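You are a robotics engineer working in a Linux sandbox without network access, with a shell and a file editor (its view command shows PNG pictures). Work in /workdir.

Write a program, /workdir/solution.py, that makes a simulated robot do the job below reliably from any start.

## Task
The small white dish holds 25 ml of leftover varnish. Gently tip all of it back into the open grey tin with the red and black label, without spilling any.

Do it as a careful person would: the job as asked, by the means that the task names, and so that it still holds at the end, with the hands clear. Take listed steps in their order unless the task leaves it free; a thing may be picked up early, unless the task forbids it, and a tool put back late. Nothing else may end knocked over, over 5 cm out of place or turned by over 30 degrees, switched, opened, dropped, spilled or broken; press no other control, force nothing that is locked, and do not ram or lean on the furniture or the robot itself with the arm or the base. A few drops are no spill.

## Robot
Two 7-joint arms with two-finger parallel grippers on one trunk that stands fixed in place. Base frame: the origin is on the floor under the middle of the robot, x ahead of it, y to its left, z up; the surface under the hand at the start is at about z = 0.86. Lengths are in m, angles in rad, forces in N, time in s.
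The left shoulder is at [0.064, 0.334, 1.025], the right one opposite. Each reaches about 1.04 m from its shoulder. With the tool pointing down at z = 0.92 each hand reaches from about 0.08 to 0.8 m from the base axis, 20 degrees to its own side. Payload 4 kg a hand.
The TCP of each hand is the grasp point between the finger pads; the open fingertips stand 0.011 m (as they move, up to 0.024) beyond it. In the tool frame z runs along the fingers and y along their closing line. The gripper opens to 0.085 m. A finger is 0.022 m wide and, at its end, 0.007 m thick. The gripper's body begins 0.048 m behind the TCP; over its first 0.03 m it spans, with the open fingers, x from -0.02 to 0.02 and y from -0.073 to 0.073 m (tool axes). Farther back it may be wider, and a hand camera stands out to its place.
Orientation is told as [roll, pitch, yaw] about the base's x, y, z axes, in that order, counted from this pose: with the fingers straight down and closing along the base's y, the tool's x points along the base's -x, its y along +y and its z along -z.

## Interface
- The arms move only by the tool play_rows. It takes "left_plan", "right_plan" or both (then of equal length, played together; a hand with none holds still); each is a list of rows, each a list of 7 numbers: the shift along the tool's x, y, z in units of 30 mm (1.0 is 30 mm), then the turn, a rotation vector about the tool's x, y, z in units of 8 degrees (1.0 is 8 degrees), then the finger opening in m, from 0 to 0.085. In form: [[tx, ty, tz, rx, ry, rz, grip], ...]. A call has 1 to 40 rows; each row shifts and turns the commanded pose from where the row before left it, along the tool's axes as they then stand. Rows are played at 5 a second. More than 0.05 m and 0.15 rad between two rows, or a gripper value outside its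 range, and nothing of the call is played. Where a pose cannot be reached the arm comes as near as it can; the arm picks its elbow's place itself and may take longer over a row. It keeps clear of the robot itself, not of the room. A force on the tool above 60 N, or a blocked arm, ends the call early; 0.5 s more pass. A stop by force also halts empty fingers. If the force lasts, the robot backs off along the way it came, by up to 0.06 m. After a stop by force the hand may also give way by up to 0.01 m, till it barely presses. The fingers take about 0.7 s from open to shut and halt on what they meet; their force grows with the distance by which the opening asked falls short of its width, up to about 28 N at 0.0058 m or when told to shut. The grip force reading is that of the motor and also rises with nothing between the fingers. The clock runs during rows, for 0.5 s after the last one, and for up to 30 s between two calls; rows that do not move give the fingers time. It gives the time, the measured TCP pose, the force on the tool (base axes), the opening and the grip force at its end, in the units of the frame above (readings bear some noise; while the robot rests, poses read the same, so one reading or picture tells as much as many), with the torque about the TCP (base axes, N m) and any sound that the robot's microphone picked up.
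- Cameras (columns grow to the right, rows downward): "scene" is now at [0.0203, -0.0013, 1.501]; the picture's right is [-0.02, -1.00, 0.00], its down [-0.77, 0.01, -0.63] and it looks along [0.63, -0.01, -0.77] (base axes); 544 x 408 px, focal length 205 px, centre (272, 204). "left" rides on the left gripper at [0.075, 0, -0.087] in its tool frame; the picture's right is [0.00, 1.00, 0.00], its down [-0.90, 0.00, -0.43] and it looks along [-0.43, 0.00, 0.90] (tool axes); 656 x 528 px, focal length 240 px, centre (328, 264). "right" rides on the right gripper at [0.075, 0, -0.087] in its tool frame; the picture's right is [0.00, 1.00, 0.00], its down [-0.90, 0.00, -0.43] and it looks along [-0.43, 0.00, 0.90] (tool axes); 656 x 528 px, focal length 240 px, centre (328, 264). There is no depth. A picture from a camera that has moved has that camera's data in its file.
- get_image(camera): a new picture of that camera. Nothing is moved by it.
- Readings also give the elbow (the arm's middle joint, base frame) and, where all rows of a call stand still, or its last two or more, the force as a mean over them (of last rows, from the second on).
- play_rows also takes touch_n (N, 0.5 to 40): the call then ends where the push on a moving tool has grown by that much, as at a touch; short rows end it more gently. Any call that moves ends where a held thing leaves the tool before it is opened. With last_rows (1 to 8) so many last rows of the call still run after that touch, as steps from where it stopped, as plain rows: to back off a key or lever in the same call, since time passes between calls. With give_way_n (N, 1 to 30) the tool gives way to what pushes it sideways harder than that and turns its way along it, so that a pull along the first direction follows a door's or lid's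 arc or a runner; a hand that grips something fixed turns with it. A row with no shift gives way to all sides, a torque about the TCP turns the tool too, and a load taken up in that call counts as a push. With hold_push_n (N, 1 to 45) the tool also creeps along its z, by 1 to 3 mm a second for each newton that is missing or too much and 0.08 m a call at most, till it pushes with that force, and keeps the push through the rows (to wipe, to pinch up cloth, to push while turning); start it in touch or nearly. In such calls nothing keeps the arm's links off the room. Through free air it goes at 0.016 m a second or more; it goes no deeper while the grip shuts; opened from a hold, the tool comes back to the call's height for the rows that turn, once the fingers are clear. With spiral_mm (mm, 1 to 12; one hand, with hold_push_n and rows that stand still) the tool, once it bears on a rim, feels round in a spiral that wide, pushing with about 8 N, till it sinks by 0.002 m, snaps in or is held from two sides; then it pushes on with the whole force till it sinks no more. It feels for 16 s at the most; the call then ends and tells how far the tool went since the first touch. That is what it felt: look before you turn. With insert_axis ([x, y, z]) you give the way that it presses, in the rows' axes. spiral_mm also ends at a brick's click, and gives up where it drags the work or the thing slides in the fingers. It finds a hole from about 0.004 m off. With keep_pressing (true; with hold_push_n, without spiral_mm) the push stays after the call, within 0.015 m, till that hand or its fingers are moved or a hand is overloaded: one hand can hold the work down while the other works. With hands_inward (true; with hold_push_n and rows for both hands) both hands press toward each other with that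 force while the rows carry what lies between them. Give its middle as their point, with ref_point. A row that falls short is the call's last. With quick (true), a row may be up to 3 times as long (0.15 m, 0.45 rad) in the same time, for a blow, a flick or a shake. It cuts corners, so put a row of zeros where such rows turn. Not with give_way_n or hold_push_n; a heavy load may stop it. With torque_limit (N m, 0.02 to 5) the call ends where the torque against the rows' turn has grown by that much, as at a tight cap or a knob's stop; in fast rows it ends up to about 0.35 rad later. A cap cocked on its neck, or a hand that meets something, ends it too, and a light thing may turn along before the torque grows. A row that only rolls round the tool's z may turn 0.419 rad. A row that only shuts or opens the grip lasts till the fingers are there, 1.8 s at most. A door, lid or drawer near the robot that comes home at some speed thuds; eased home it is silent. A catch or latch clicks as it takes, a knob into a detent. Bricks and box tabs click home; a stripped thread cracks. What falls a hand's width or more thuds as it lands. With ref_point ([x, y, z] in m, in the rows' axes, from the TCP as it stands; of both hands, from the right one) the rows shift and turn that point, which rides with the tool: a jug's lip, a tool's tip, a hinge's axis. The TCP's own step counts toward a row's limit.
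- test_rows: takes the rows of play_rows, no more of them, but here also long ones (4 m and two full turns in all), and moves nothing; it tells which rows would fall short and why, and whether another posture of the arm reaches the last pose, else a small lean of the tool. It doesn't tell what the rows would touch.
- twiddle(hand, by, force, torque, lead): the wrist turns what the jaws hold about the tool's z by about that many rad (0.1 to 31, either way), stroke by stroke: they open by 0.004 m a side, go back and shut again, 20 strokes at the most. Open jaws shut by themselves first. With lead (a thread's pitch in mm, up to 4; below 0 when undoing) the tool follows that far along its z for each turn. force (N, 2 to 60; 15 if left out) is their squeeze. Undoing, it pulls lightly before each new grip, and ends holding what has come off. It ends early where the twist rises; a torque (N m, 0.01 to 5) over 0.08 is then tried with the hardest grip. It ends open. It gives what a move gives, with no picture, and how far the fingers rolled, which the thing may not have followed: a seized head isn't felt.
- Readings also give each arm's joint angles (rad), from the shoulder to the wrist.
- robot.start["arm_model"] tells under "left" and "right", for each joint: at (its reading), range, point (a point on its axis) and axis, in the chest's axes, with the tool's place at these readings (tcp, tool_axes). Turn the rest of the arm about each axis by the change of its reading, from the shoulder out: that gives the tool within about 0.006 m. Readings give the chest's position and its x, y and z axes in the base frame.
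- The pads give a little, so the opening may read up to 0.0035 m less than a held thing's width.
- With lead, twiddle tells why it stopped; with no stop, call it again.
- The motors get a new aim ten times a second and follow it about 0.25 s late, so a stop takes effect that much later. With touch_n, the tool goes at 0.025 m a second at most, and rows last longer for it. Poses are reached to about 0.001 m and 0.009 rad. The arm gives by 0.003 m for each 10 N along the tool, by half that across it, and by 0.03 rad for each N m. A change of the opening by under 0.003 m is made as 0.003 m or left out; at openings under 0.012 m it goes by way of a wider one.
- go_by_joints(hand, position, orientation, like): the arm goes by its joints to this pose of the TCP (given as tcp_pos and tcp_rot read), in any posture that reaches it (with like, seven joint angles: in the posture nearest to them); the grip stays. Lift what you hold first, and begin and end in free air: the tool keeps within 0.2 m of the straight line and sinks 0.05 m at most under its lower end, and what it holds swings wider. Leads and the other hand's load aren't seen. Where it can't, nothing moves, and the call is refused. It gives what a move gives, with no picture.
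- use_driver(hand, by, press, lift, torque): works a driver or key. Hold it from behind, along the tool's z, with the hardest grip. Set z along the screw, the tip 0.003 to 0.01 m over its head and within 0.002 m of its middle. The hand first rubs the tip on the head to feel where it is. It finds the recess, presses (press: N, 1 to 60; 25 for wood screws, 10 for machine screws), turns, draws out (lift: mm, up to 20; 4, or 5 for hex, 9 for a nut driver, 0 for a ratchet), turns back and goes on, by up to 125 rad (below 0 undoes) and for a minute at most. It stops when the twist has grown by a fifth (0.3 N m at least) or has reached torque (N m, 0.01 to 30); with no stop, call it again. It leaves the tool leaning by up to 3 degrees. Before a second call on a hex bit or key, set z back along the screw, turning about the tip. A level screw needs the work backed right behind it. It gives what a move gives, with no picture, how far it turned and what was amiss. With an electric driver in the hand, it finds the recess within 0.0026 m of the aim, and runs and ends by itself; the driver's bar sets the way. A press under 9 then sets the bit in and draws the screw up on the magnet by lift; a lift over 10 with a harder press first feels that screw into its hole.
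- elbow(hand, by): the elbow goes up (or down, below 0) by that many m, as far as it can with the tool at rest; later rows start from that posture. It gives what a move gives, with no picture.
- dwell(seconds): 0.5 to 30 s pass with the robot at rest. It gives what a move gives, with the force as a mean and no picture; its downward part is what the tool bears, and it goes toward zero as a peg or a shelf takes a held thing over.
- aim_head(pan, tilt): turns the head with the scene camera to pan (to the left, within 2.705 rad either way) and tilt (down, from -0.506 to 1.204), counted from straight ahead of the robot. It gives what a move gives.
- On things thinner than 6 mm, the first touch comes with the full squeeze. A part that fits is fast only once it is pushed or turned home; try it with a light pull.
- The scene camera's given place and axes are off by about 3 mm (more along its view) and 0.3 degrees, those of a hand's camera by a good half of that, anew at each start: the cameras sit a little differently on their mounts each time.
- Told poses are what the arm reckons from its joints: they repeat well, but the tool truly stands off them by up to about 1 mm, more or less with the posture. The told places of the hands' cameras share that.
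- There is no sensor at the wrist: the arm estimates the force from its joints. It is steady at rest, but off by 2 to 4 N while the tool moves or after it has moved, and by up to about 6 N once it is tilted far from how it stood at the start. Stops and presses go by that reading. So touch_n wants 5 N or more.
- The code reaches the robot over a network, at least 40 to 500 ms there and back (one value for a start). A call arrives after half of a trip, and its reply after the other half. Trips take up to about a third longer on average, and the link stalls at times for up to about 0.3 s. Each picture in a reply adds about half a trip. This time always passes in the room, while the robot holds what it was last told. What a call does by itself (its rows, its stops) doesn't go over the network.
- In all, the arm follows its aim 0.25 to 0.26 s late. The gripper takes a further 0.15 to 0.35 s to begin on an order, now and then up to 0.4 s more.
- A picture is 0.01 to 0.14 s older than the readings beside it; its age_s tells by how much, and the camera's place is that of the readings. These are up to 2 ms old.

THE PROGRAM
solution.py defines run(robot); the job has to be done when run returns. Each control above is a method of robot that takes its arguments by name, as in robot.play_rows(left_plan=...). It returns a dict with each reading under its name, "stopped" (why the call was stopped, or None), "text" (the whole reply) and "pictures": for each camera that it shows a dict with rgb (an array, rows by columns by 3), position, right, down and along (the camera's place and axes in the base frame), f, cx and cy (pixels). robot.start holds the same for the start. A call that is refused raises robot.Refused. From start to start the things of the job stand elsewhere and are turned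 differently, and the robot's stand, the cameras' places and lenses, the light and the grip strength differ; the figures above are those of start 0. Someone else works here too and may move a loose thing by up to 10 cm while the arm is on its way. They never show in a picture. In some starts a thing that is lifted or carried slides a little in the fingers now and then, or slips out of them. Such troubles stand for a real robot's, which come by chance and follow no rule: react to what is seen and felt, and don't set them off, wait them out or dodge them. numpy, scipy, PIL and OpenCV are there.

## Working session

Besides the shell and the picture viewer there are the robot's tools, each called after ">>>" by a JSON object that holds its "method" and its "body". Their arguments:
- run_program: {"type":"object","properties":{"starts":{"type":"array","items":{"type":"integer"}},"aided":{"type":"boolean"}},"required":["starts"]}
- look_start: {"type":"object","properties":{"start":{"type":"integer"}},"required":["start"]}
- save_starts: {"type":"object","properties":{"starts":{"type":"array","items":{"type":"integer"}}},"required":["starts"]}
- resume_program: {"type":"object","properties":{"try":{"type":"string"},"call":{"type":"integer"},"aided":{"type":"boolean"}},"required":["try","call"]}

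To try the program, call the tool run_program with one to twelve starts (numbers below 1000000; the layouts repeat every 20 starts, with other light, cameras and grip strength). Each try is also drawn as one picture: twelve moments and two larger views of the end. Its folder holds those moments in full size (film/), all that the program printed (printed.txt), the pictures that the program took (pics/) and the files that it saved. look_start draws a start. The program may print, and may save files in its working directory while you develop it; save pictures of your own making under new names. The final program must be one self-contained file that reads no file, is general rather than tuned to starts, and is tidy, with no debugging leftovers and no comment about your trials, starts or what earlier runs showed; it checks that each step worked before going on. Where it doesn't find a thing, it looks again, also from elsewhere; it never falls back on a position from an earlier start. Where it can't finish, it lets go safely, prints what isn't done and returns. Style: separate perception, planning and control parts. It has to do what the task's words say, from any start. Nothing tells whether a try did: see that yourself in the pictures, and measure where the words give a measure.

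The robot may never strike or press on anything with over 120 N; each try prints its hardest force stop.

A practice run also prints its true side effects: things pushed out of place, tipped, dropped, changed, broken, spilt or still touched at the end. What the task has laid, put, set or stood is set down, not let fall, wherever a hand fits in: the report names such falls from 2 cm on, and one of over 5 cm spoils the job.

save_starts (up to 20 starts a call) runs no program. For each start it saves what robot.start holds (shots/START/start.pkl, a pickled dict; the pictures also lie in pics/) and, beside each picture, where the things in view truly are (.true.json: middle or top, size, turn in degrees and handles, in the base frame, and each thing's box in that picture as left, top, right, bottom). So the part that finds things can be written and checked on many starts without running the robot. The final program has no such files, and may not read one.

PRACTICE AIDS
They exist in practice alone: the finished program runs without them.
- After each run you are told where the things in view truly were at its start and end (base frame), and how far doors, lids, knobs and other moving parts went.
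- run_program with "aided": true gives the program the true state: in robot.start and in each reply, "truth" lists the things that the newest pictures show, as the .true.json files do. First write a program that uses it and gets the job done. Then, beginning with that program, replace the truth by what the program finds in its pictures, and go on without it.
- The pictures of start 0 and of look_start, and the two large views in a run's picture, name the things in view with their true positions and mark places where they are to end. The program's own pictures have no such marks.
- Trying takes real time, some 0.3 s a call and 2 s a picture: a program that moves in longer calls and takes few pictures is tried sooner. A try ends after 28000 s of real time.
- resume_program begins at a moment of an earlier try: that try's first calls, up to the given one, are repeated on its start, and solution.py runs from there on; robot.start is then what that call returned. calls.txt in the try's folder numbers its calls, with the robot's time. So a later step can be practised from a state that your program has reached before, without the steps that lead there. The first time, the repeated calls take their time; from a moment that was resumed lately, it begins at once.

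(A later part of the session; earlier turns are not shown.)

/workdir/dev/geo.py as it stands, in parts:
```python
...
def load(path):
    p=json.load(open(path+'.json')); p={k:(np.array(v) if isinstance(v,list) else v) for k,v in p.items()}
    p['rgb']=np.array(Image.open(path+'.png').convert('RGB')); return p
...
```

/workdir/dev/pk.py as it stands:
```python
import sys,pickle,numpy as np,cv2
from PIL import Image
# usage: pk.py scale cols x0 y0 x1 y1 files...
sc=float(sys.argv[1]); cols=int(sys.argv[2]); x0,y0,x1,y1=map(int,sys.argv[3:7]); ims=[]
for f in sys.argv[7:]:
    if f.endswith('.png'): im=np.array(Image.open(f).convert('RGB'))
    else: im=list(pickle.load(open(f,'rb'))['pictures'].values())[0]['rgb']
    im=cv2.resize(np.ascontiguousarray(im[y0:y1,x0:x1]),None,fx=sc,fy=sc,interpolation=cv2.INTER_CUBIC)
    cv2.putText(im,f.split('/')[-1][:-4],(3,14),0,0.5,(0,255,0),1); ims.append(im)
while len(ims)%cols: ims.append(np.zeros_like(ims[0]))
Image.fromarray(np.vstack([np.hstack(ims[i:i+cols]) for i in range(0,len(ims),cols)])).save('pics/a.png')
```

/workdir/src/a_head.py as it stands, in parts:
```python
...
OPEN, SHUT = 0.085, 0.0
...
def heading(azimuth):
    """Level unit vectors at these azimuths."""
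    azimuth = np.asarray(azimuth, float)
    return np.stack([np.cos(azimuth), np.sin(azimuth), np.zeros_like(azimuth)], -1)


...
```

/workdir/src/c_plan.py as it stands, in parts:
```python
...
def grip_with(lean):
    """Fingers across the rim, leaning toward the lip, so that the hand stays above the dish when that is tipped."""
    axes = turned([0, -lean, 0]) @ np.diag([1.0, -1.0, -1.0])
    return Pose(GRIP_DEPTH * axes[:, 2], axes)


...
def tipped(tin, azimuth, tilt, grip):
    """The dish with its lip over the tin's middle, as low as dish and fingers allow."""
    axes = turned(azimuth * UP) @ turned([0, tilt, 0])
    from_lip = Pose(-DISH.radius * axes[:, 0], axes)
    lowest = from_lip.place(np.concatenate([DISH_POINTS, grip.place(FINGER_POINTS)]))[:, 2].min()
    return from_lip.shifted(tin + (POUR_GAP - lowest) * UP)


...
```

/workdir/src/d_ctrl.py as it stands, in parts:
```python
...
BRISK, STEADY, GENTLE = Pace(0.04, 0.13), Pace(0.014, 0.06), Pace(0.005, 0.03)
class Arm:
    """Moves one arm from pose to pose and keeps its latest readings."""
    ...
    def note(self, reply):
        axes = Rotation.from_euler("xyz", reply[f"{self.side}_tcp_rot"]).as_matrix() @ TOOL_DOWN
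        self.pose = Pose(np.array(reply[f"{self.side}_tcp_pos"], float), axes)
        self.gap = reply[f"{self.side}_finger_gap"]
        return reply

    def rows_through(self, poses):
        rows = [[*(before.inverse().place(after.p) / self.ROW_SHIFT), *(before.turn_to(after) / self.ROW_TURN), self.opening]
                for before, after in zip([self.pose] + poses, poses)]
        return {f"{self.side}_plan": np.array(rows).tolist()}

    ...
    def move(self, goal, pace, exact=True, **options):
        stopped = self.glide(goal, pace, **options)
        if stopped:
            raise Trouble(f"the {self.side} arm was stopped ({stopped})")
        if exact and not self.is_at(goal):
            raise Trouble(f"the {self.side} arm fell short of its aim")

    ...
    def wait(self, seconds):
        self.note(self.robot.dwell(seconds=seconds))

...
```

View /workdir/pics/a.png

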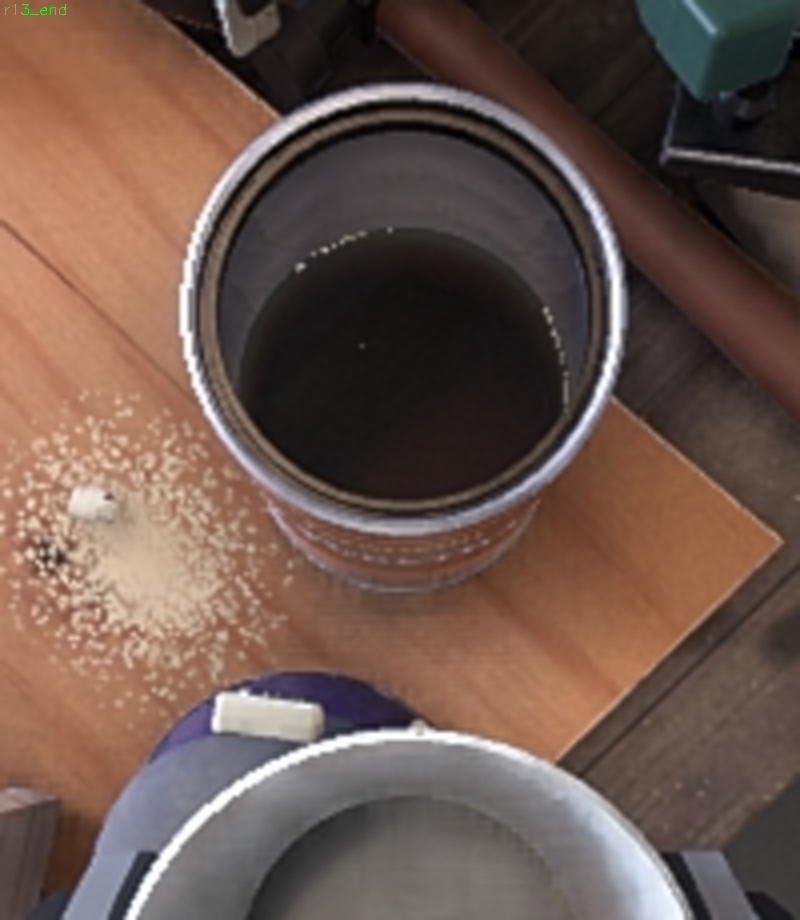

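```bash
cd /workdir && python3 dev/pk.py 2 3 228 170 428 340 runs/011_start6/l0[0-9]*.pkl runs/011_start6/l1[02]*.pkl
```

```text
(no output)
```

View /workdir/pics/a.png

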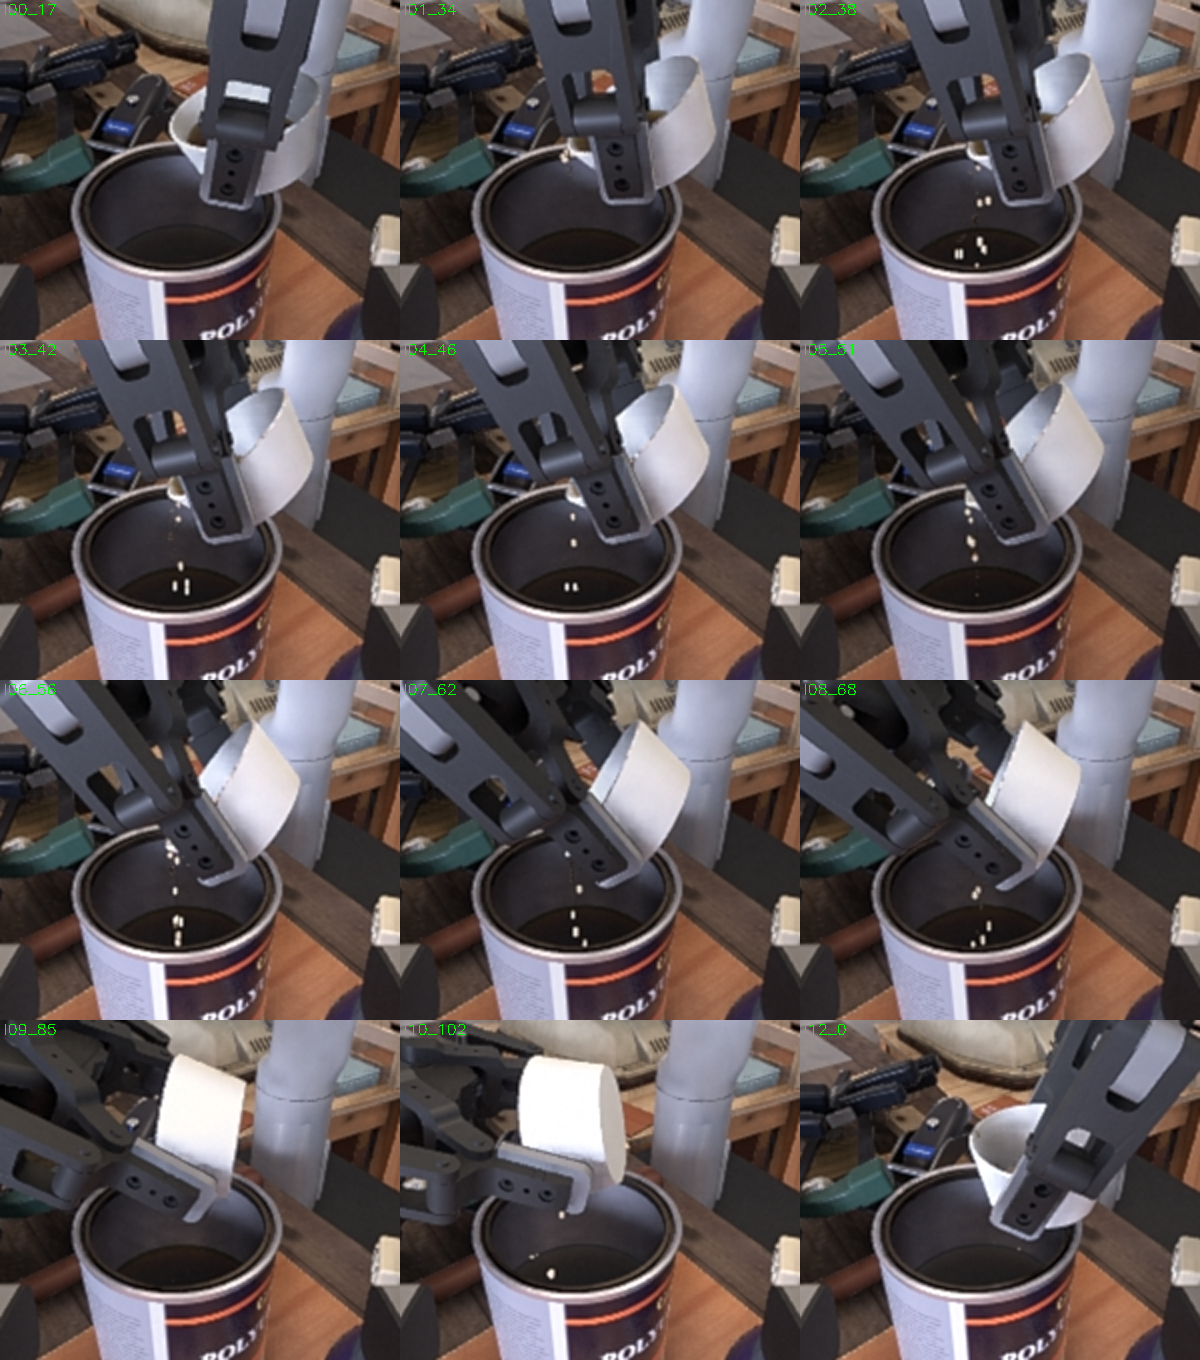

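```bash
cd /workdir && cat > solution.py <<'E'
def run(robot):
    robot.dwell(seconds=2)
E
```

```text
(no output)
```

>>> {"method": "resume_program", "body": {"try": "009_start6", "call": 41, "aided": true}}

```text
start 6: the program ran to its end; ended at 74 s after 1 calls; force stops 0; side effects: glue dish is still touched; picture: runs/012_start6/film.png
truly, at the start (base frame, m): glue dish middle [0.483, -0.012, 0.881], turned 2.0 degrees; polyurethane tin middle [0.357, -0.121, 0.926], turned -137.0 degrees; sander switch middle [0.307, -0.03, 0.999], slid to -0.004 (shut -0.004, open 0.004); speed dial middle [0.238, 0.053, 1.012], turned to 100.0 degrees (shut 0.0, open 200.0); green-jawed bar clamp middle [0.345, -0.406, 0.904], turned 70.0 degrees; block plane middle [0.3, -0.297, 0.926], turned 33.0 degrees; beer caddy middle [0.392, 0.256, 0.942], turned 32.0 degrees; black-jawed bar clamp middle [0.49, -0.331, 0.945], turned 79.0 degrees; orbital sander middle [0.255, 0.031, 0.951], turned 128.0 degrees; black-jawed bar clamp middle [0.4, -0.383, 0.915], turned 60.0 degrees; cardboard box lid middle [0.307, -0.3, 0.904], turned to -0.0 degrees (shut 0.0, open 150.0); clamp trigger middle [0.401, -0.363, 0.948], turned to -0.0 degrees (shut 0.0, open 22.0); clamp release lever middle [0.435, -0.357, 0.948], turned to -0.0 degrees (shut 0.0, open 14.0); clamp trigger middle [0.313, -0.379, 0.942], turned to -0.0 degrees (shut 0.0, open 22.0); claw hammer middle [0.346, -0.249, 0.872], turned 4.0 degrees; clamp trigger middle [0.46, -0.323, 0.925], turned to -0.0 degrees (shut 0.0, open 22.0)
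truly, at the end (base frame, m): glue dish middle [0.331, -0.096, 1.03], turned -63.0 degrees; polyurethane tin middle [0.357, -0.121, 0.926], turned -137.0 degrees; sander switch middle [0.307, -0.03, 0.999], slid to -0.004 (shut -0.004, open 0.004); orbital sander middle [0.255, 0.031, 0.951], turned 128.0 degrees; speed dial middle [0.238, 0.053, 1.012], turned to 100.0 degrees (shut 0.0, open 200.0); wood shaving middle [0.418, -0.025, 0.871], turned 120.0 degrees; sanding pad middle [0.275, 0.005, 0.872], turned to 0.0 degrees (shut 0.0, open 360.0); claw hammer middle [0.346, -0.249, 0.872], turned 4.0 degrees; black-jawed bar clamp middle [0.491, -0.331, 0.945], turned 79.0 degrees; green-jawed bar clamp middle [0.345, -0.406, 0.904], turned 70.0 degrees; block plane middle [0.3, -0.297, 0.926], turned 33.0 degrees; black-jawed bar clamp middle [0.4, -0.383, 0.915], turned 60.0 degrees; cardboard box lid middle [0.307, -0.3, 0.904], turned to -0.0 degrees (shut 0.0, open 150.0); small cardboard box middle [0.307, -0.3, 0.882], turned 86.0 degrees; dust box middle [0.209, 0.09, 0.912], turned 128.0 degrees; black-jawed bar clamp middle [0.502, -0.309, 0.895], turned 79.0 degrees
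truly, parts that move: sander switch slides from -4 (shut) to 4 (open) mm: -4 at the start, -4 to -4 on the way, -4 at the end; speed dial turns from 0 (shut) to 200 (open) degrees: 100 at the start, 100 to 100 on the way, 100 at the end; cardboard box lid turns from 0 (shut) to 150 (open) degrees: -0 at the start, -0 to -0 on the way, -0 at the end; clamp trigger turns from 0 (shut) to 22 (open) degrees: -0 at the start, -0 to -0 on the way, -0 at the end; clamp release lever turns from 0 (shut) to 14 (open) degrees: -0 at the start, -0 to -0 on the way, -0 at the end; clamp trigger turns from 0 (shut) to 22 (open) degrees: -0 at the start, -0 to -0 on the way, -0 at the end; clamp trigger turns from 0 (shut) to 22 (open) degrees: -0 at the start, -0 to -0 on the way, -0 at the end; sanding pad turns from 0 (shut) to 360 (open) degrees: 0 at the start, 0 to 0 on the way, 0 at the end
```

```bash
cd /workdir && cat > dev/pourx.py <<'E'

def run(robot):
    global POUR_GAP
    A=Arm(robot,'right'); A.opening=SHUT
    tin=np.array([0.3583,-0.1225,0.9847]); az=np.radians(-44); grip=grip_with(np.radians(24))
    POUR_GAP=X.get('gap',0.02)
    def at(t): return tipped(tin+X.get('fwd',0)*heading(az),az,np.radians(t),grip)@grip
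    A.move(at(17),GENTLE)
    top=X.get('top',102)
    if 'rate' in X:
        T=list(np.arange(17,top,X['rate']/5))[1:]+[top]
        for i in range(0,len(T),40):
            A.note(robot.play_rows(**A.rows_through([at(t) for t in T[i:i+40]])))
    else:
        for t in (34,38,42,46,51,56,62,68,85,102):
            if t<=top: A.move(at(t),GENTLE)
    A.wait(4)
    for t in (85,68,51,34,17,0):
        if t<top: A.move(at(t),STEADY)
    A.wait(1)
E
cat > dev/px.sh <<'E'
cd /workdir; cat src/[a-d]_*.py > solution.py; echo "X=dict($1)" >> solution.py; cat dev/pourx.py >> solution.py
E
bash dev/px.sh "rate=15"
```

```text
(no output)
```

>>> {"method": "resume_program", "body": {"try": "009_start6", "call": 41}}

```text
start 6: the program ran to its end; ended at 99 s after 10 calls; force stops 0; side effects: glue dish is still touched; picture: runs/013_start6/film.png
truly, at the start (base frame, m): glue dish middle [0.483, -0.012, 0.881], turned 2.0 degrees; polyurethane tin middle [0.357, -0.121, 0.926], turned -137.0 degrees; sander switch middle [0.307, -0.03, 0.999], slid to -0.004 (shut -0.004, open 0.004); speed dial middle [0.238, 0.053, 1.012], turned to 100.0 degrees (shut 0.0, open 200.0); green-jawed bar clamp middle [0.345, -0.406, 0.904], turned 70.0 degrees; block plane middle [0.3, -0.297, 0.926], turned 33.0 degrees; beer caddy middle [0.392, 0.256, 0.942], turned 32.0 degrees; black-jawed bar clamp middle [0.49, -0.331, 0.945], turned 79.0 degrees; orbital sander middle [0.255, 0.031, 0.951], turned 128.0 degrees; black-jawed bar clamp middle [0.4, -0.383, 0.915], turned 60.0 degrees; cardboard box lid middle [0.307, -0.3, 0.904], turned to -0.0 degrees (shut 0.0, open 150.0); clamp trigger middle [0.401, -0.363, 0.948], turned to -0.0 degrees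 (shut 0.0, open 22.0); clamp release lever middle [0.435, -0.357, 0.948], turned to -0.0 degrees (shut 0.0, open 14.0); clamp trigger middle [0.313, -0.379, 0.942], turned to -0.0 degrees (shut 0.0, open 22.0); claw hammer middle [0.346, -0.249, 0.872], turned 4.0 degrees; clamp trigger middle [0.46, -0.323, 0.925], turned to -0.0 degrees (shut 0.0, open 22.0)
truly, at the end (base frame, m): glue dish middle [0.333, -0.099, 1.023], turned -63.0 degrees; polyurethane tin middle [0.357, -0.121, 0.926], turned -137.0 degrees; sander switch middle [0.307, -0.03, 0.999], slid to -0.004 (shut -0.004, open 0.004); orbital sander middle [0.255, 0.031, 0.951], turned 128.0 degrees; speed dial middle [0.238, 0.053, 1.012], turned to 100.0 degrees (shut 0.0, open 200.0); wood shaving middle [0.418, -0.025, 0.871], turned 120.0 degrees; sanding pad middle [0.275, 0.005, 0.872], turned to 0.0 degrees (shut 0.0, open 360.0); claw hammer middle [0.346, -0.249, 0.872], turned 4.0 degrees; black-jawed bar clamp middle [0.491, -0.331, 0.945], turned 79.0 degrees; green-jawed bar clamp middle [0.345, -0.406, 0.904], turned 70.0 degrees; block plane middle [0.3, -0.297, 0.926], turned 33.0 degrees; black-jawed bar clamp middle [0.4, -0.383, 0.915], turned 60.0 degrees; cardboard box lid middle [0.307, -0.3, 0.904], turned to -0.0 degrees (shut 0.0, open 150.0); small cardboard box middle [0.307, -0.3, 0.882], turned 86.0 degrees; dust box middle [0.209, 0.09, 0.912], turned 128.0 degrees; black-jawed bar clamp middle [0.502, -0.309, 0.895], turned 79.0 degrees
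truly, parts that move: sander switch slides from -4 (shut) to 4 (open) mm: -4 at the start, -4 to -4 on the way, -4 at the end; speed dial turns from 0 (shut) to 200 (open) degrees: 100 at the start, 100 to 100 on the way, 100 at the end; cardboard box lid turns from 0 (shut) to 150 (open) degrees: -0 at the start, -0 to -0 on the way, -0 at the end; clamp trigger turns from 0 (shut) to 22 (open) degrees: -0 at the start, -0 to -0 on the way, -0 at the end; clamp release lever turns from 0 (shut) to 14 (open) degrees: -0 at the start, -0 to -0 on the way, -0 at the end; clamp trigger turns from 0 (shut) to 22 (open) degrees: -0 at the start, -0 to -0 on the way, -0 at the end; clamp trigger turns from 0 (shut) to 22 (open) degrees: -0 at the start, -0 to -0 on the way, -0 at the end; sanding pad turns from 0 (shut) to 360 (open) degrees: 0 at the start, 0 to 0 on the way, 0 at the end
```

```bash
cd /workdir && bash dev/px.sh "fwd=0.016"
```

```text
(no output)
```

>>> {"method": "resume_program", "body": {"try": "009_start6", "call": 41}}

```text
start 6: the program ran to its end; ended at 118 s after 19 calls; force stops 0; side effects: spilled 3 ml, and the words allow no drop; glue dish is still touched; something was spilt; picture: runs/014_start6/film.png
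truly, at the start (base frame, m): glue dish middle [0.483, -0.012, 0.881], turned 2.0 degrees; polyurethane tin middle [0.357, -0.121, 0.926], turned -137.0 degrees; sander switch middle [0.307, -0.03, 0.999], slid to -0.004 (shut -0.004, open 0.004); speed dial middle [0.238, 0.053, 1.012], turned to 100.0 degrees (shut 0.0, open 200.0); green-jawed bar clamp middle [0.345, -0.406, 0.904], turned 70.0 degrees; block plane middle [0.3, -0.297, 0.926], turned 33.0 degrees; beer caddy middle [0.392, 0.256, 0.942], turned 32.0 degrees; black-jawed bar clamp middle [0.49, -0.331, 0.945], turned 79.0 degrees; orbital sander middle [0.255, 0.031, 0.951], turned 128.0 degrees; black-jawed bar clamp middle [0.4, -0.383, 0.915], turned 60.0 degrees; cardboard box lid middle [0.307, -0.3, 0.904], turned to -0.0 degrees (shut 0.0, open 150.0); clamp trigger middle [0.401, -0.363, 0.948], turned to -0.0 degrees (shut 0.0, open 22.0); clamp release lever middle [0.435, -0.357, 0.948], turned to -0.0 degrees (shut 0.0, open 14.0); clamp trigger middle [0.313, -0.379, 0.942], turned to -0.0 degrees (shut 0.0, open 22.0); claw hammer middle [0.346, -0.249, 0.872], turned 4.0 degrees; clamp trigger middle [0.46, -0.323, 0.925], turned to -0.0 degrees (shut 0.0, open 22.0)
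truly, at the end (base frame, m): glue dish middle [0.345, -0.11, 1.024], turned -62.0 degrees; polyurethane tin middle [0.357, -0.121, 0.926], turned -137.0 degrees; sander switch middle [0.307, -0.03, 0.999], slid to -0.004 (shut -0.004, open 0.004); orbital sander middle [0.255, 0.031, 0.951], turned 128.0 degrees; wood shaving middle [0.418, -0.025, 0.871], turned 120.0 degrees; speed dial middle [0.238, 0.053, 1.012], turned to 100.0 degrees (shut 0.0, open 200.0); claw hammer middle [0.346, -0.249, 0.872], turned 4.0 degrees; sanding pad middle [0.275, 0.005, 0.872], turned to 0.0 degrees (shut 0.0, open 360.0); black-jawed bar clamp middle [0.491, -0.331, 0.945], turned 79.0 degrees; green-jawed bar clamp middle [0.345, -0.406, 0.904], turned 70.0 degrees; black-jawed bar clamp middle [0.4, -0.383, 0.915], turned 60.0 degrees; block plane middle [0.3, -0.297, 0.926], turned 33.0 degrees; cardboard box lid middle [0.307, -0.3, 0.904], turned to -0.0 degrees (shut 0.0, open 150.0); small cardboard box middle [0.307, -0.3, 0.882], turned 86.0 degrees; black-jawed bar clamp middle [0.502, -0.309, 0.895], turned 79.0 degrees; clamp trigger middle [0.46, -0.323, 0.925], turned to -0.0 degrees (shut 0.0, open 22.0)
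truly, parts that move: sander switch slides from -4 (shut) to 4 (open) mm: -4 at the start, -4 to -4 on the way, -4 at the end; speed dial turns from 0 (shut) to 200 (open) degrees: 100 at the start, 100 to 100 on the way, 100 at the end; cardboard box lid turns from 0 (shut) to 150 (open) degrees: -0 at the start, -0 to -0 on the way, -0 at the end; clamp trigger turns from 0 (shut) to 22 (open) degrees: -0 at the start, -0 to -0 on the way, -0 at the end; clamp release lever turns from 0 (shut) to 14 (open) degrees: -0 at the start, -0 to -0 on the way, -0 at the end; clamp trigger turns from 0 (shut) to 22 (open) degrees: -0 at the start, -0 to -0 on the way, -0 at the end; clamp trigger turns from 0 (shut) to 22 (open) degrees: -0 at the start, -0 to -0 on the way, -0 at the end; sanding pad turns from 0 (shut) to 360 (open) degrees: 0 at the start, 0 to 0 on the way, 0 at the end
```

```bash
cd /workdir && bash dev/px.sh "top=51"
```

```text
(no output)
```

>>> {"method": "resume_program", "body": {"try": "009_start6", "call": 41}}

```text
start 6: the program ran to its end; ended at 96 s after 11 calls; force stops 0; side effects: spilled 1 ml, and the words allow no drop; glue dish is still touched; picture: runs/015_start6/film.png
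truly, at the start (base frame, m): glue dish middle [0.483, -0.012, 0.881], turned 2.0 degrees; polyurethane tin middle [0.357, -0.121, 0.926], turned -137.0 degrees; sander switch middle [0.307, -0.03, 0.999], slid to -0.004 (shut -0.004, open 0.004); speed dial middle [0.238, 0.053, 1.012], turned to 100.0 degrees (shut 0.0, open 200.0); green-jawed bar clamp middle [0.345, -0.406, 0.904], turned 70.0 degrees; block plane middle [0.3, -0.297, 0.926], turned 33.0 degrees; beer caddy middle [0.392, 0.256, 0.942], turned 32.0 degrees; black-jawed bar clamp middle [0.49, -0.331, 0.945], turned 79.0 degrees; orbital sander middle [0.255, 0.031, 0.951], turned 128.0 degrees; black-jawed bar clamp middle [0.4, -0.383, 0.915], turned 60.0 degrees; cardboard box lid middle [0.307, -0.3, 0.904], turned to -0.0 degrees (shut 0.0, open 150.0); clamp trigger middle [0.401, -0.363, 0.948], turned to -0.0 degrees (shut 0.0, open 22.0); clamp release lever middle [0.435, -0.357, 0.948], turned to -0.0 degrees (shut 0.0, open 14.0); clamp trigger middle [0.313, -0.379, 0.942], turned to -0.0 degrees (shut 0.0, open 22.0); claw hammer middle [0.346, -0.249, 0.872], turned 4.0 degrees; clamp trigger middle [0.46, -0.323, 0.925], turned to -0.0 degrees (shut 0.0, open 22.0)
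truly, at the end (base frame, m): glue dish middle [0.332, -0.099, 1.023], turned -62.0 degrees; polyurethane tin middle [0.357, -0.121, 0.926], turned -137.0 degrees; sander switch middle [0.307, -0.03, 0.999], slid to -0.004 (shut -0.004, open 0.004); orbital sander middle [0.255, 0.031, 0.951], turned 128.0 degrees; speed dial middle [0.238, 0.053, 1.012], turned to 100.0 degrees (shut 0.0, open 200.0); wood shaving middle [0.418, -0.025, 0.871], turned 120.0 degrees; sanding pad middle [0.275, 0.005, 0.872], turned to 0.0 degrees (shut 0.0, open 360.0); claw hammer middle [0.346, -0.249, 0.872], turned 4.0 degrees; black-jawed bar clamp middle [0.491, -0.331, 0.945], turned 79.0 degrees; green-jawed bar clamp middle [0.345, -0.406, 0.904], turned 70.0 degrees; block plane middle [0.3, -0.297, 0.926], turned 33.0 degrees; cardboard box lid middle [0.307, -0.3, 0.904], turned to -0.0 degrees (shut 0.0, open 150.0); black-jawed bar clamp middle [0.4, -0.383, 0.915], turned 60.0 degrees; small cardboard box middle [0.307, -0.3, 0.882], turned 86.0 degrees; dust box middle [0.209, 0.09, 0.912], turned 128.0 degrees; black-jawed bar clamp middle [0.502, -0.309, 0.895], turned 79.0 degrees
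truly, parts that move: sander switch slides from -4 (shut) to 4 (open) mm: -4 at the start, -4 to -4 on the way, -4 at the end; speed dial turns from 0 (shut) to 200 (open) degrees: 100 at the start, 100 to 100 on the way, 100 at the end; cardboard box lid turns from 0 (shut) to 150 (open) degrees: -0 at the start, -0 to -0 on the way, -0 at the end; clamp trigger turns from 0 (shut) to 22 (open) degrees: -0 at the start, -0 to -0 on the way, -0 at the end; clamp release lever turns from 0 (shut) to 14 (open) degrees: -0 at the start, -0 to -0 on the way, -0 at the end; clamp trigger turns from 0 (shut) to 22 (open) degrees: -0 at the start, -0 to -0 on the way, -0 at the end; clamp trigger turns from 0 (shut) to 22 (open) degrees: -0 at the start, -0 to -0 on the way, -0 at the end; sanding pad turns from 0 (shut) to 360 (open) degrees: 0 at the start, 0 to 0 on the way, 0 at the end
```

```bash
cd /workdir && python3 - <<'E'
import pickle,glob,numpy as np,cv2
from PIL import Image
F=sorted(glob.glob('runs/011_start6/l*.pkl'))
I=np.array([pickle.load(open(f,'rb'))['pictures']['left']['rgb'] for f in F]).astype(np.float32)
G=np.array([cv2.GaussianBlur(i,(0,0),0.8) for i in I]); G=G/G[:,330:,:].mean(axis=(1,2,3),keepdims=True)*100
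med=np.median(G,axis=0)
mx=np.max(np.abs(G-med).max(axis=3)[1:10],axis=0)
end=np.abs(G[-1]-G[0]).max(axis=2)
c=(slice(150,450),slice(178,478))
a=np.clip(mx[c]*6,0,255).astype(np.uint8); b=np.clip(end[c]*6,0,255).astype(np.uint8)
o=np.vstack([np.hstack([np.dstack([a]*3),np.dstack([b]*3)]),np.hstack([I[0][c],I[-1][c]]).astype(np.uint8)])
Image.fromarray(cv2.resize(o,None,fx=2,fy=2,interpolation=cv2.INTER_CUBIC)).save('pics/a.png')
E
```

```text
(no output)
```

View /workdir/pics/a.png

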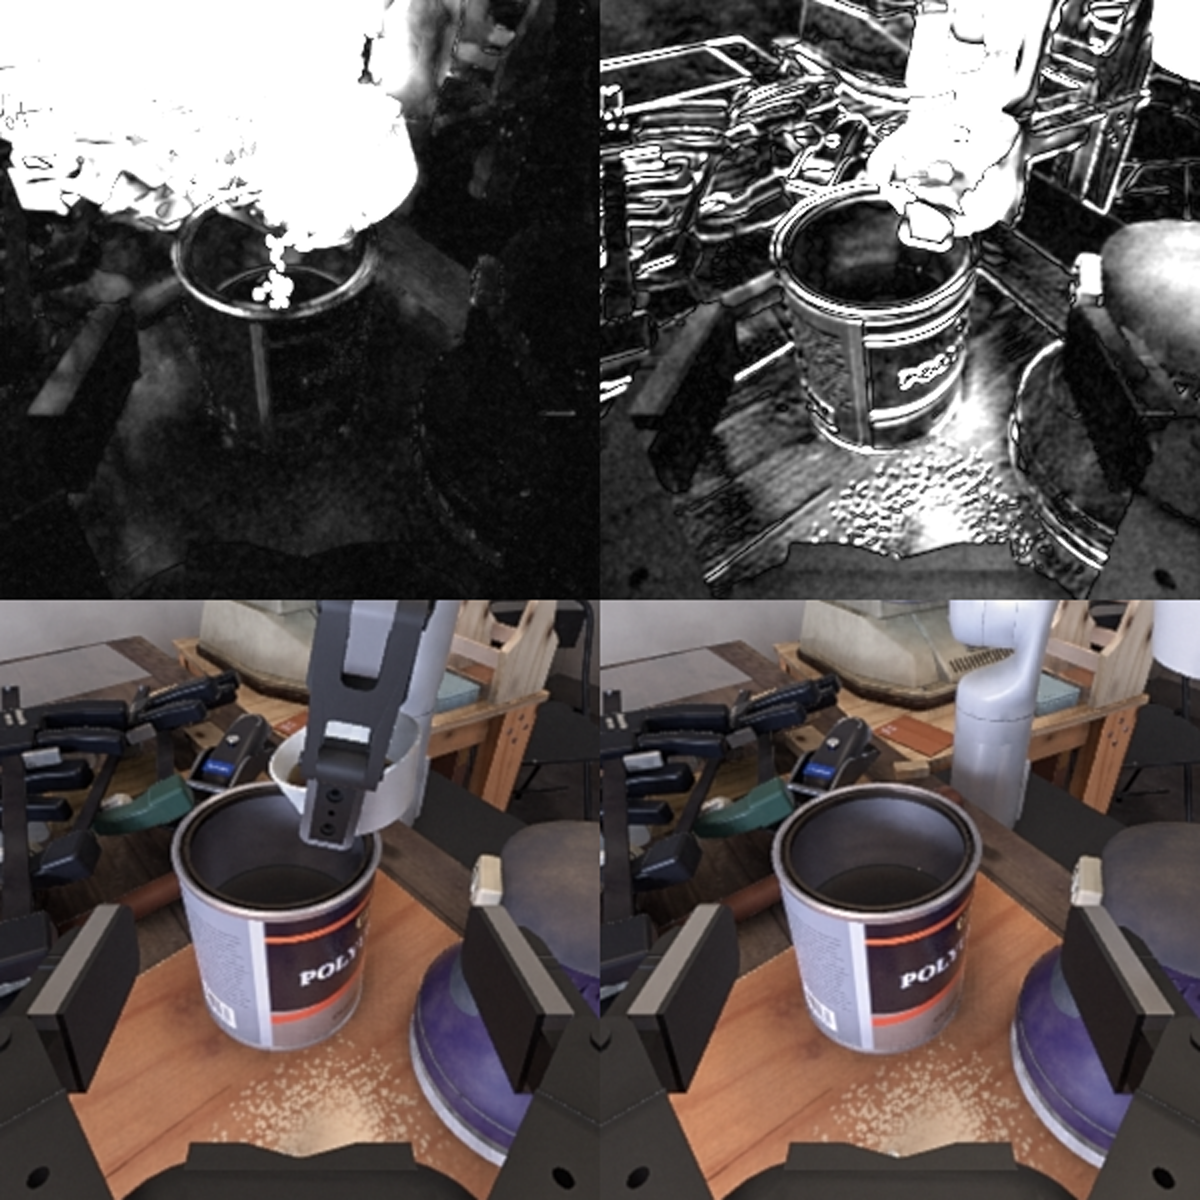

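```bash
cd /workdir && bash dev/px.sh "gap=0.004"
```

```text
(no output)
```

>>> {"method": "resume_program", "body": {"try": "009_start6", "call": 41}}

```text
start 6: the program ran to its end; ended at 118 s after 19 calls; force stops 0; side effects: spilled 3 ml, and the words allow no drop; glue dish is still touched; something was spilt; picture: runs/016_start6/film.png
truly, at the start (base frame, m): glue dish middle [0.483, -0.012, 0.881], turned 2.0 degrees; polyurethane tin middle [0.357, -0.121, 0.926], turned -137.0 degrees; sander switch middle [0.307, -0.03, 0.999], slid to -0.004 (shut -0.004, open 0.004); speed dial middle [0.238, 0.053, 1.012], turned to 100.0 degrees (shut 0.0, open 200.0); green-jawed bar clamp middle [0.345, -0.406, 0.904], turned 70.0 degrees; block plane middle [0.3, -0.297, 0.926], turned 33.0 degrees; beer caddy middle [0.392, 0.256, 0.942], turned 32.0 degrees; black-jawed bar clamp middle [0.49, -0.331, 0.945], turned 79.0 degrees; orbital sander middle [0.255, 0.031, 0.951], turned 128.0 degrees; black-jawed bar clamp middle [0.4, -0.383, 0.915], turned 60.0 degrees; cardboard box lid middle [0.307, -0.3, 0.904], turned to -0.0 degrees (shut 0.0, open 150.0); clamp trigger middle [0.401, -0.363, 0.948], turned to -0.0 degrees (shut 0.0, open 22.0); clamp release lever middle [0.435, -0.357, 0.948], turned to -0.0 degrees (shut 0.0, open 14.0); clamp trigger middle [0.313, -0.379, 0.942], turned to -0.0 degrees (shut 0.0, open 22.0); claw hammer middle [0.346, -0.249, 0.872], turned 4.0 degrees; clamp trigger middle [0.46, -0.323, 0.925], turned to -0.0 degrees (shut 0.0, open 22.0)
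truly, at the end (base frame, m): glue dish middle [0.332, -0.098, 1.006], turned -63.0 degrees; polyurethane tin middle [0.357, -0.121, 0.926], turned -137.0 degrees; sander switch middle [0.307, -0.03, 0.999], slid to -0.004 (shut -0.004, open 0.004); orbital sander middle [0.255, 0.031, 0.951], turned 128.0 degrees; speed dial middle [0.238, 0.053, 1.012], turned to 100.0 degrees (shut 0.0, open 200.0); wood shaving middle [0.418, -0.025, 0.871], turned 120.0 degrees; sanding pad middle [0.275, 0.005, 0.872], turned to 0.0 degrees (shut 0.0, open 360.0); claw hammer middle [0.346, -0.249, 0.872], turned 4.0 degrees; black-jawed bar clamp middle [0.491, -0.331, 0.945], turned 79.0 degrees; green-jawed bar clamp middle [0.345, -0.406, 0.904], turned 70.0 degrees; block plane middle [0.3, -0.297, 0.926], turned 33.0 degrees; cardboard box lid middle [0.307, -0.3, 0.904], turned to -0.0 degrees (shut 0.0, open 150.0); black-jawed bar clamp middle [0.4, -0.383, 0.915], turned 60.0 degrees; small cardboard box middle [0.307, -0.3, 0.882], turned 86.0 degrees; dust box middle [0.209, 0.09, 0.912], turned 128.0 degrees; black-jawed bar clamp middle [0.502, -0.309, 0.895], turned 79.0 degrees
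truly, parts that move: sander switch slides from -4 (shut) to 4 (open) mm: -4 at the start, -4 to -4 on the way, -4 at the end; speed dial turns from 0 (shut) to 200 (open) degrees: 100 at the start, 100 to 100 on the way, 100 at the end; cardboard box lid turns from 0 (shut) to 150 (open) degrees: -0 at the start, -0 to -0 on the way, -0 at the end; clamp trigger turns from 0 (shut) to 22 (open) degrees: -0 at the start, -0 to -0 on the way, -0 at the end; clamp release lever turns from 0 (shut) to 14 (open) degrees: -0 at the start, -0 to -0 on the way, -0 at the end; clamp trigger turns from 0 (shut) to 22 (open) degrees: -0 at the start, -0 to -0 on the way, -0 at the end; clamp trigger turns from 0 (shut) to 22 (open) degrees: -0 at the start, -0 to -0 on the way, -0 at the end; sanding pad turns from 0 (shut) to 360 (open) degrees: 0 at the start, 0 to 0 on the way, 0 at the end
```

```bash
cd /workdir && bash dev/px.sh "rate=3"
```

```text
(no output)
```

>>> {"method": "resume_program", "body": {"try": "009_start6", "call": 41}}

```text
start 6: the program ran to its end; ended at 123 s after 13 calls; force stops 0; side effects: spilled 3 ml, and the words allow no drop; glue dish is still touched; something was spilt; picture: runs/017_start6/film.png
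truly, at the start (base frame, m): glue dish middle [0.483, -0.012, 0.881], turned 2.0 degrees; polyurethane tin middle [0.357, -0.121, 0.926], turned -137.0 degrees; sander switch middle [0.307, -0.03, 0.999], slid to -0.004 (shut -0.004, open 0.004); speed dial middle [0.238, 0.053, 1.012], turned to 100.0 degrees (shut 0.0, open 200.0); green-jawed bar clamp middle [0.345, -0.406, 0.904], turned 70.0 degrees; block plane middle [0.3, -0.297, 0.926], turned 33.0 degrees; beer caddy middle [0.392, 0.256, 0.942], turned 32.0 degrees; black-jawed bar clamp middle [0.49, -0.331, 0.945], turned 79.0 degrees; orbital sander middle [0.255, 0.031, 0.951], turned 128.0 degrees; black-jawed bar clamp middle [0.4, -0.383, 0.915], turned 60.0 degrees; cardboard box lid middle [0.307, -0.3, 0.904], turned to -0.0 degrees (shut 0.0, open 150.0); clamp trigger middle [0.401, -0.363, 0.948], turned to -0.0 degrees (shut 0.0, open 22.0); clamp release lever middle [0.435, -0.357, 0.948], turned to -0.0 degrees (shut 0.0, open 14.0); clamp trigger middle [0.313, -0.379, 0.942], turned to -0.0 degrees (shut 0.0, open 22.0); claw hammer middle [0.346, -0.249, 0.872], turned 4.0 degrees; clamp trigger middle [0.46, -0.323, 0.925], turned to -0.0 degrees (shut 0.0, open 22.0)
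truly, at the end (base frame, m): glue dish middle [0.333, -0.099, 1.022], turned -62.0 degrees; polyurethane tin middle [0.357, -0.121, 0.926], turned -137.0 degrees; sander switch middle [0.307, -0.03, 0.999], slid to -0.004 (shut -0.004, open 0.004); orbital sander middle [0.255, 0.031, 0.951], turned 128.0 degrees; speed dial middle [0.238, 0.053, 1.012], turned to 100.0 degrees (shut 0.0, open 200.0); wood shaving middle [0.418, -0.025, 0.871], turned 120.0 degrees; sanding pad middle [0.275, 0.005, 0.872], turned to 0.0 degrees (shut 0.0, open 360.0); claw hammer middle [0.346, -0.249, 0.872], turned 4.0 degrees; black-jawed bar clamp middle [0.491, -0.331, 0.945], turned 79.0 degrees; green-jawed bar clamp middle [0.345, -0.406, 0.904], turned 70.0 degrees; block plane middle [0.3, -0.297, 0.926], turned 33.0 degrees; black-jawed bar clamp middle [0.4, -0.383, 0.915], turned 60.0 degrees; cardboard box lid middle [0.307, -0.3, 0.904], turned to -0.0 degrees (shut 0.0, open 150.0); small cardboard box middle [0.307, -0.3, 0.882], turned 86.0 degrees; dust box middle [0.209, 0.09, 0.912], turned 128.0 degrees; black-jawed bar clamp middle [0.502, -0.309, 0.895], turned 79.0 degrees
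truly, parts that move: sander switch slides from -4 (shut) to 4 (open) mm: -4 at the start, -4 to -4 on the way, -4 at the end; speed dial turns from 0 (shut) to 200 (open) degrees: 100 at the start, 100 to 100 on the way, 100 at the end; cardboard box lid turns from 0 (shut) to 150 (open) degrees: -0 at the start, -0 to -0 on the way, -0 at the end; clamp trigger turns from 0 (shut) to 22 (open) degrees: -0 at the start, -0 to -0 on the way, -0 at the end; clamp release lever turns from 0 (shut) to 14 (open) degrees: -0 at the start, -0 to -0 on the way, -0 at the end; clamp trigger turns from 0 (shut) to 22 (open) degrees: -0 at the start, -0 to -0 on the way, -0 at the end; clamp trigger turns from 0 (shut) to 22 (open) degrees: -0 at the start, -0 to -0 on the way, -0 at the end; sanding pad turns from 0 (shut) to 360 (open) degrees: 0 at the start, 0 to 0 on the way, 0 at the end
```

```bash
cd /workdir && bash dev/px.sh "rate=7.5"
```

```text
(no output)
```

>>> {"method": "resume_program", "body": {"try": "009_start6", "call": 41}}

```text
start 6: the program ran to its end; ended at 105 s after 11 calls; force stops 0; side effects: glue dish is still touched; picture: runs/018_start6/film.png
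truly, at the start (base frame, m): glue dish middle [0.483, -0.012, 0.881], turned 2.0 degrees; polyurethane tin middle [0.357, -0.121, 0.926], turned -137.0 degrees; sander switch middle [0.307, -0.03, 0.999], slid to -0.004 (shut -0.004, open 0.004); speed dial middle [0.238, 0.053, 1.012], turned to 100.0 degrees (shut 0.0, open 200.0); green-jawed bar clamp middle [0.345, -0.406, 0.904], turned 70.0 degrees; block plane middle [0.3, -0.297, 0.926], turned 33.0 degrees; beer caddy middle [0.392, 0.256, 0.942], turned 32.0 degrees; black-jawed bar clamp middle [0.49, -0.331, 0.945], turned 79.0 degrees; orbital sander middle [0.255, 0.031, 0.951], turned 128.0 degrees; black-jawed bar clamp middle [0.4, -0.383, 0.915], turned 60.0 degrees; cardboard box lid middle [0.307, -0.3, 0.904], turned to -0.0 degrees (shut 0.0, open 150.0); clamp trigger middle [0.401, -0.363, 0.948], turned to -0.0 degrees (shut 0.0, open 22.0); clamp release lever middle [0.435, -0.357, 0.948], turned to -0.0 degrees (shut 0.0, open 14.0); clamp trigger middle [0.313, -0.379, 0.942], turned to -0.0 degrees (shut 0.0, open 22.0); claw hammer middle [0.346, -0.249, 0.872], turned 4.0 degrees; clamp trigger middle [0.46, -0.323, 0.925], turned to -0.0 degrees (shut 0.0, open 22.0)
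truly, at the end (base frame, m): glue dish middle [0.333, -0.099, 1.023], turned -62.0 degrees; polyurethane tin middle [0.357, -0.121, 0.926], turned -137.0 degrees; sander switch middle [0.307, -0.03, 0.999], slid to -0.004 (shut -0.004, open 0.004); orbital sander middle [0.255, 0.031, 0.951], turned 128.0 degrees; speed dial middle [0.238, 0.053, 1.012], turned to 100.0 degrees (shut 0.0, open 200.0); wood shaving middle [0.418, -0.025, 0.871], turned 120.0 degrees; sanding pad middle [0.275, 0.005, 0.872], turned to 0.0 degrees (shut 0.0, open 360.0); claw hammer middle [0.346, -0.249, 0.872], turned 4.0 degrees; black-jawed bar clamp middle [0.491, -0.331, 0.945], turned 79.0 degrees; green-jawed bar clamp middle [0.345, -0.406, 0.904], turned 70.0 degrees; block plane middle [0.3, -0.297, 0.926], turned 33.0 degrees; black-jawed bar clamp middle [0.4, -0.383, 0.915], turned 60.0 degrees; cardboard box lid middle [0.307, -0.3, 0.904], turned to -0.0 degrees (shut 0.0, open 150.0); small cardboard box middle [0.307, -0.3, 0.882], turned 86.0 degrees; dust box middle [0.209, 0.09, 0.912], turned 128.0 degrees; black-jawed bar clamp middle [0.502, -0.309, 0.895], turned 79.0 degrees
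truly, parts that move: sander switch slides from -4 (shut) to 4 (open) mm: -4 at the start, -4 to -4 on the way, -4 at the end; speed dial turns from 0 (shut) to 200 (open) degrees: 100 at the start, 100 to 100 on the way, 100 at the end; cardboard box lid turns from 0 (shut) to 150 (open) degrees: -0 at the start, -0 to -0 on the way, -0 at the end; clamp trigger turns from 0 (shut) to 22 (open) degrees: -0 at the start, -0 to -0 on the way, -0 at the end; clamp release lever turns from 0 (shut) to 14 (open) degrees: -0 at the start, -0 to -0 on the way, -0 at the end; clamp trigger turns from 0 (shut) to 22 (open) degrees: -0 at the start, -0 to -0 on the way, -0 at the end; clamp trigger turns from 0 (shut) to 22 (open) degrees: -0 at the start, -0 to -0 on the way, -0 at the end; sanding pad turns from 0 (shut) to 360 (open) degrees: 0 at the start, 0 to 0 on the way, 0 at the end
```

```bash
cd /workdir && bash dev/px.sh "rate=5.5"
```

```text
(no output)
```

>>> {"method": "resume_program", "body": {"try": "009_start6", "call": 41}}

```text
start 6: the program ran to its end; ended at 109 s after 11 calls; force stops 0; side effects: glue dish is still touched; picture: runs/019_start6/film.png
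truly, at the start (base frame, m): glue dish middle [0.483, -0.012, 0.881], turned 2.0 degrees; polyurethane tin middle [0.357, -0.121, 0.926], turned -137.0 degrees; sander switch middle [0.307, -0.03, 0.999], slid to -0.004 (shut -0.004, open 0.004); speed dial middle [0.238, 0.053, 1.012], turned to 100.0 degrees (shut 0.0, open 200.0); green-jawed bar clamp middle [0.345, -0.406, 0.904], turned 70.0 degrees; block plane middle [0.3, -0.297, 0.926], turned 33.0 degrees; beer caddy middle [0.392, 0.256, 0.942], turned 32.0 degrees; black-jawed bar clamp middle [0.49, -0.331, 0.945], turned 79.0 degrees; orbital sander middle [0.255, 0.031, 0.951], turned 128.0 degrees; black-jawed bar clamp middle [0.4, -0.383, 0.915], turned 60.0 degrees; cardboard box lid middle [0.307, -0.3, 0.904], turned to -0.0 degrees (shut 0.0, open 150.0); clamp trigger middle [0.401, -0.363, 0.948], turned to -0.0 degrees (shut 0.0, open 22.0); clamp release lever middle [0.435, -0.357, 0.948], turned to -0.0 degrees (shut 0.0, open 14.0); clamp trigger middle [0.313, -0.379, 0.942], turned to -0.0 degrees (shut 0.0, open 22.0); claw hammer middle [0.346, -0.249, 0.872], turned 4.0 degrees; clamp trigger middle [0.46, -0.323, 0.925], turned to -0.0 degrees (shut 0.0, open 22.0)
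truly, at the end (base frame, m): glue dish middle [0.333, -0.099, 1.022], turned -62.0 degrees; polyurethane tin middle [0.357, -0.121, 0.926], turned -137.0 degrees; sander switch middle [0.307, -0.03, 0.999], slid to -0.004 (shut -0.004, open 0.004); orbital sander middle [0.255, 0.031, 0.951], turned 128.0 degrees; speed dial middle [0.238, 0.053, 1.012], turned to 100.0 degrees (shut 0.0, open 200.0); wood shaving middle [0.418, -0.025, 0.871], turned 120.0 degrees; sanding pad middle [0.275, 0.005, 0.872], turned to 0.0 degrees (shut 0.0, open 360.0); claw hammer middle [0.346, -0.249, 0.872], turned 4.0 degrees; black-jawed bar clamp middle [0.491, -0.331, 0.945], turned 79.0 degrees; green-jawed bar clamp middle [0.345, -0.406, 0.904], turned 70.0 degrees; block plane middle [0.3, -0.297, 0.926], turned 33.0 degrees; black-jawed bar clamp middle [0.4, -0.383, 0.915], turned 60.0 degrees; cardboard box lid middle [0.307, -0.3, 0.904], turned to -0.0 degrees (shut 0.0, open 150.0); small cardboard box middle [0.307, -0.3, 0.882], turned 86.0 degrees; dust box middle [0.209, 0.09, 0.912], turned 128.0 degrees; black-jawed bar clamp middle [0.502, -0.309, 0.895], turned 79.0 degrees
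truly, parts that move: sander switch slides from -4 (shut) to 4 (open) mm: -4 at the start, -4 to -4 on the way, -4 at the end; speed dial turns from 0 (shut) to 200 (open) degrees: 100 at the start, 100 to 100 on the way, 100 at the end; cardboard box lid turns from 0 (shut) to 150 (open) degrees: -0 at the start, -0 to -0 on the way, -0 at the end; clamp trigger turns from 0 (shut) to 22 (open) degrees: -0 at the start, -0 to -0 on the way, -0 at the end; clamp release lever turns from 0 (shut) to 14 (open) degrees: -0 at the start, -0 to -0 on the way, -0 at the end; clamp trigger turns from 0 (shut) to 22 (open) degrees: -0 at the start, -0 to -0 on the way, -0 at the end; clamp trigger turns from 0 (shut) to 22 (open) degrees: -0 at the start, -0 to -0 on the way, -0 at the end; sanding pad turns from 0 (shut) to 360 (open) degrees: 0 at the start, 0 to 0 on the way, 0 at the end
```

```bash
cd /workdir && bash dev/px.sh "rate=40"
```

```text
(no output)
```

>>> {"method": "resume_program", "body": {"try": "009_start6", "call": 41}}

```text
start 6: the program ran to its end; ended at 96 s after 10 calls; force stops 0; side effects: glue dish is still touched; picture: runs/020_start6/film.png
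truly, at the start (base frame, m): glue dish middle [0.483, -0.012, 0.881], turned 2.0 degrees; polyurethane tin middle [0.357, -0.121, 0.926], turned -137.0 degrees; sander switch middle [0.307, -0.03, 0.999], slid to -0.004 (shut -0.004, open 0.004); speed dial middle [0.238, 0.053, 1.012], turned to 100.0 degrees (shut 0.0, open 200.0); green-jawed bar clamp middle [0.345, -0.406, 0.904], turned 70.0 degrees; block plane middle [0.3, -0.297, 0.926], turned 33.0 degrees; beer caddy middle [0.392, 0.256, 0.942], turned 32.0 degrees; black-jawed bar clamp middle [0.49, -0.331, 0.945], turned 79.0 degrees; orbital sander middle [0.255, 0.031, 0.951], turned 128.0 degrees; black-jawed bar clamp middle [0.4, -0.383, 0.915], turned 60.0 degrees; cardboard box lid middle [0.307, -0.3, 0.904], turned to -0.0 degrees (shut 0.0, open 150.0); clamp trigger middle [0.401, -0.363, 0.948], turned to -0.0 degrees (shut 0.0, open 22.0); clamp release lever middle [0.435, -0.357, 0.948], turned to -0.0 degrees (shut 0.0, open 14.0); clamp trigger middle [0.313, -0.379, 0.942], turned to -0.0 degrees (shut 0.0, open 22.0); claw hammer middle [0.346, -0.249, 0.872], turned 4.0 degrees; clamp trigger middle [0.46, -0.323, 0.925], turned to -0.0 degrees (shut 0.0, open 22.0)
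truly, at the end (base frame, m): glue dish middle [0.333, -0.099, 1.024], turned -62.0 degrees; polyurethane tin middle [0.357, -0.121, 0.926], turned -137.0 degrees; sander switch middle [0.307, -0.03, 0.999], slid to -0.004 (shut -0.004, open 0.004); orbital sander middle [0.255, 0.031, 0.951], turned 128.0 degrees; speed dial middle [0.238, 0.053, 1.012], turned to 100.0 degrees (shut 0.0, open 200.0); wood shaving middle [0.418, -0.025, 0.871], turned 120.0 degrees; sanding pad middle [0.275, 0.005, 0.872], turned to 0.0 degrees (shut 0.0, open 360.0); claw hammer middle [0.346, -0.249, 0.872], turned 4.0 degrees; black-jawed bar clamp middle [0.491, -0.331, 0.945], turned 79.0 degrees; green-jawed bar clamp middle [0.345, -0.406, 0.904], turned 70.0 degrees; block plane middle [0.3, -0.297, 0.926], turned 33.0 degrees; cardboard box lid middle [0.307, -0.3, 0.904], turned to -0.0 degrees (shut 0.0, open 150.0); black-jawed bar clamp middle [0.4, -0.383, 0.915], turned 60.0 degrees; small cardboard box middle [0.307, -0.3, 0.882], turned 86.0 degrees; dust box middle [0.209, 0.09, 0.912], turned 128.0 degrees; black-jawed bar clamp middle [0.502, -0.309, 0.895], turned 79.0 degrees
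truly, parts that move: sander switch slides from -4 (shut) to 4 (open) mm: -4 at the start, -4 to -4 on the way, -4 at the end; speed dial turns from 0 (shut) to 200 (open) degrees: 100 at the start, 100 to 100 on the way, 100 at the end; cardboard box lid turns from 0 (shut) to 150 (open) degrees: -0 at the start, -0 to -0 on the way, -0 at the end; clamp trigger turns from 0 (shut) to 22 (open) degrees: -0 at the start, -0 to -0 on the way, -0 at the end; clamp release lever turns from 0 (shut) to 14 (open) degrees: -0 at the start, -0 to -0 on the way, -0 at the end; clamp trigger turns from 0 (shut) to 22 (open) degrees: -0 at the start, -0 to -0 on the way, -0 at the end; clamp trigger turns from 0 (shut) to 22 (open) degrees: -0 at the start, -0 to -0 on the way, -0 at the end; sanding pad turns from 0 (shut) to 360 (open) degrees: 0 at the start, 0 to 0 on the way, 0 at the end
```

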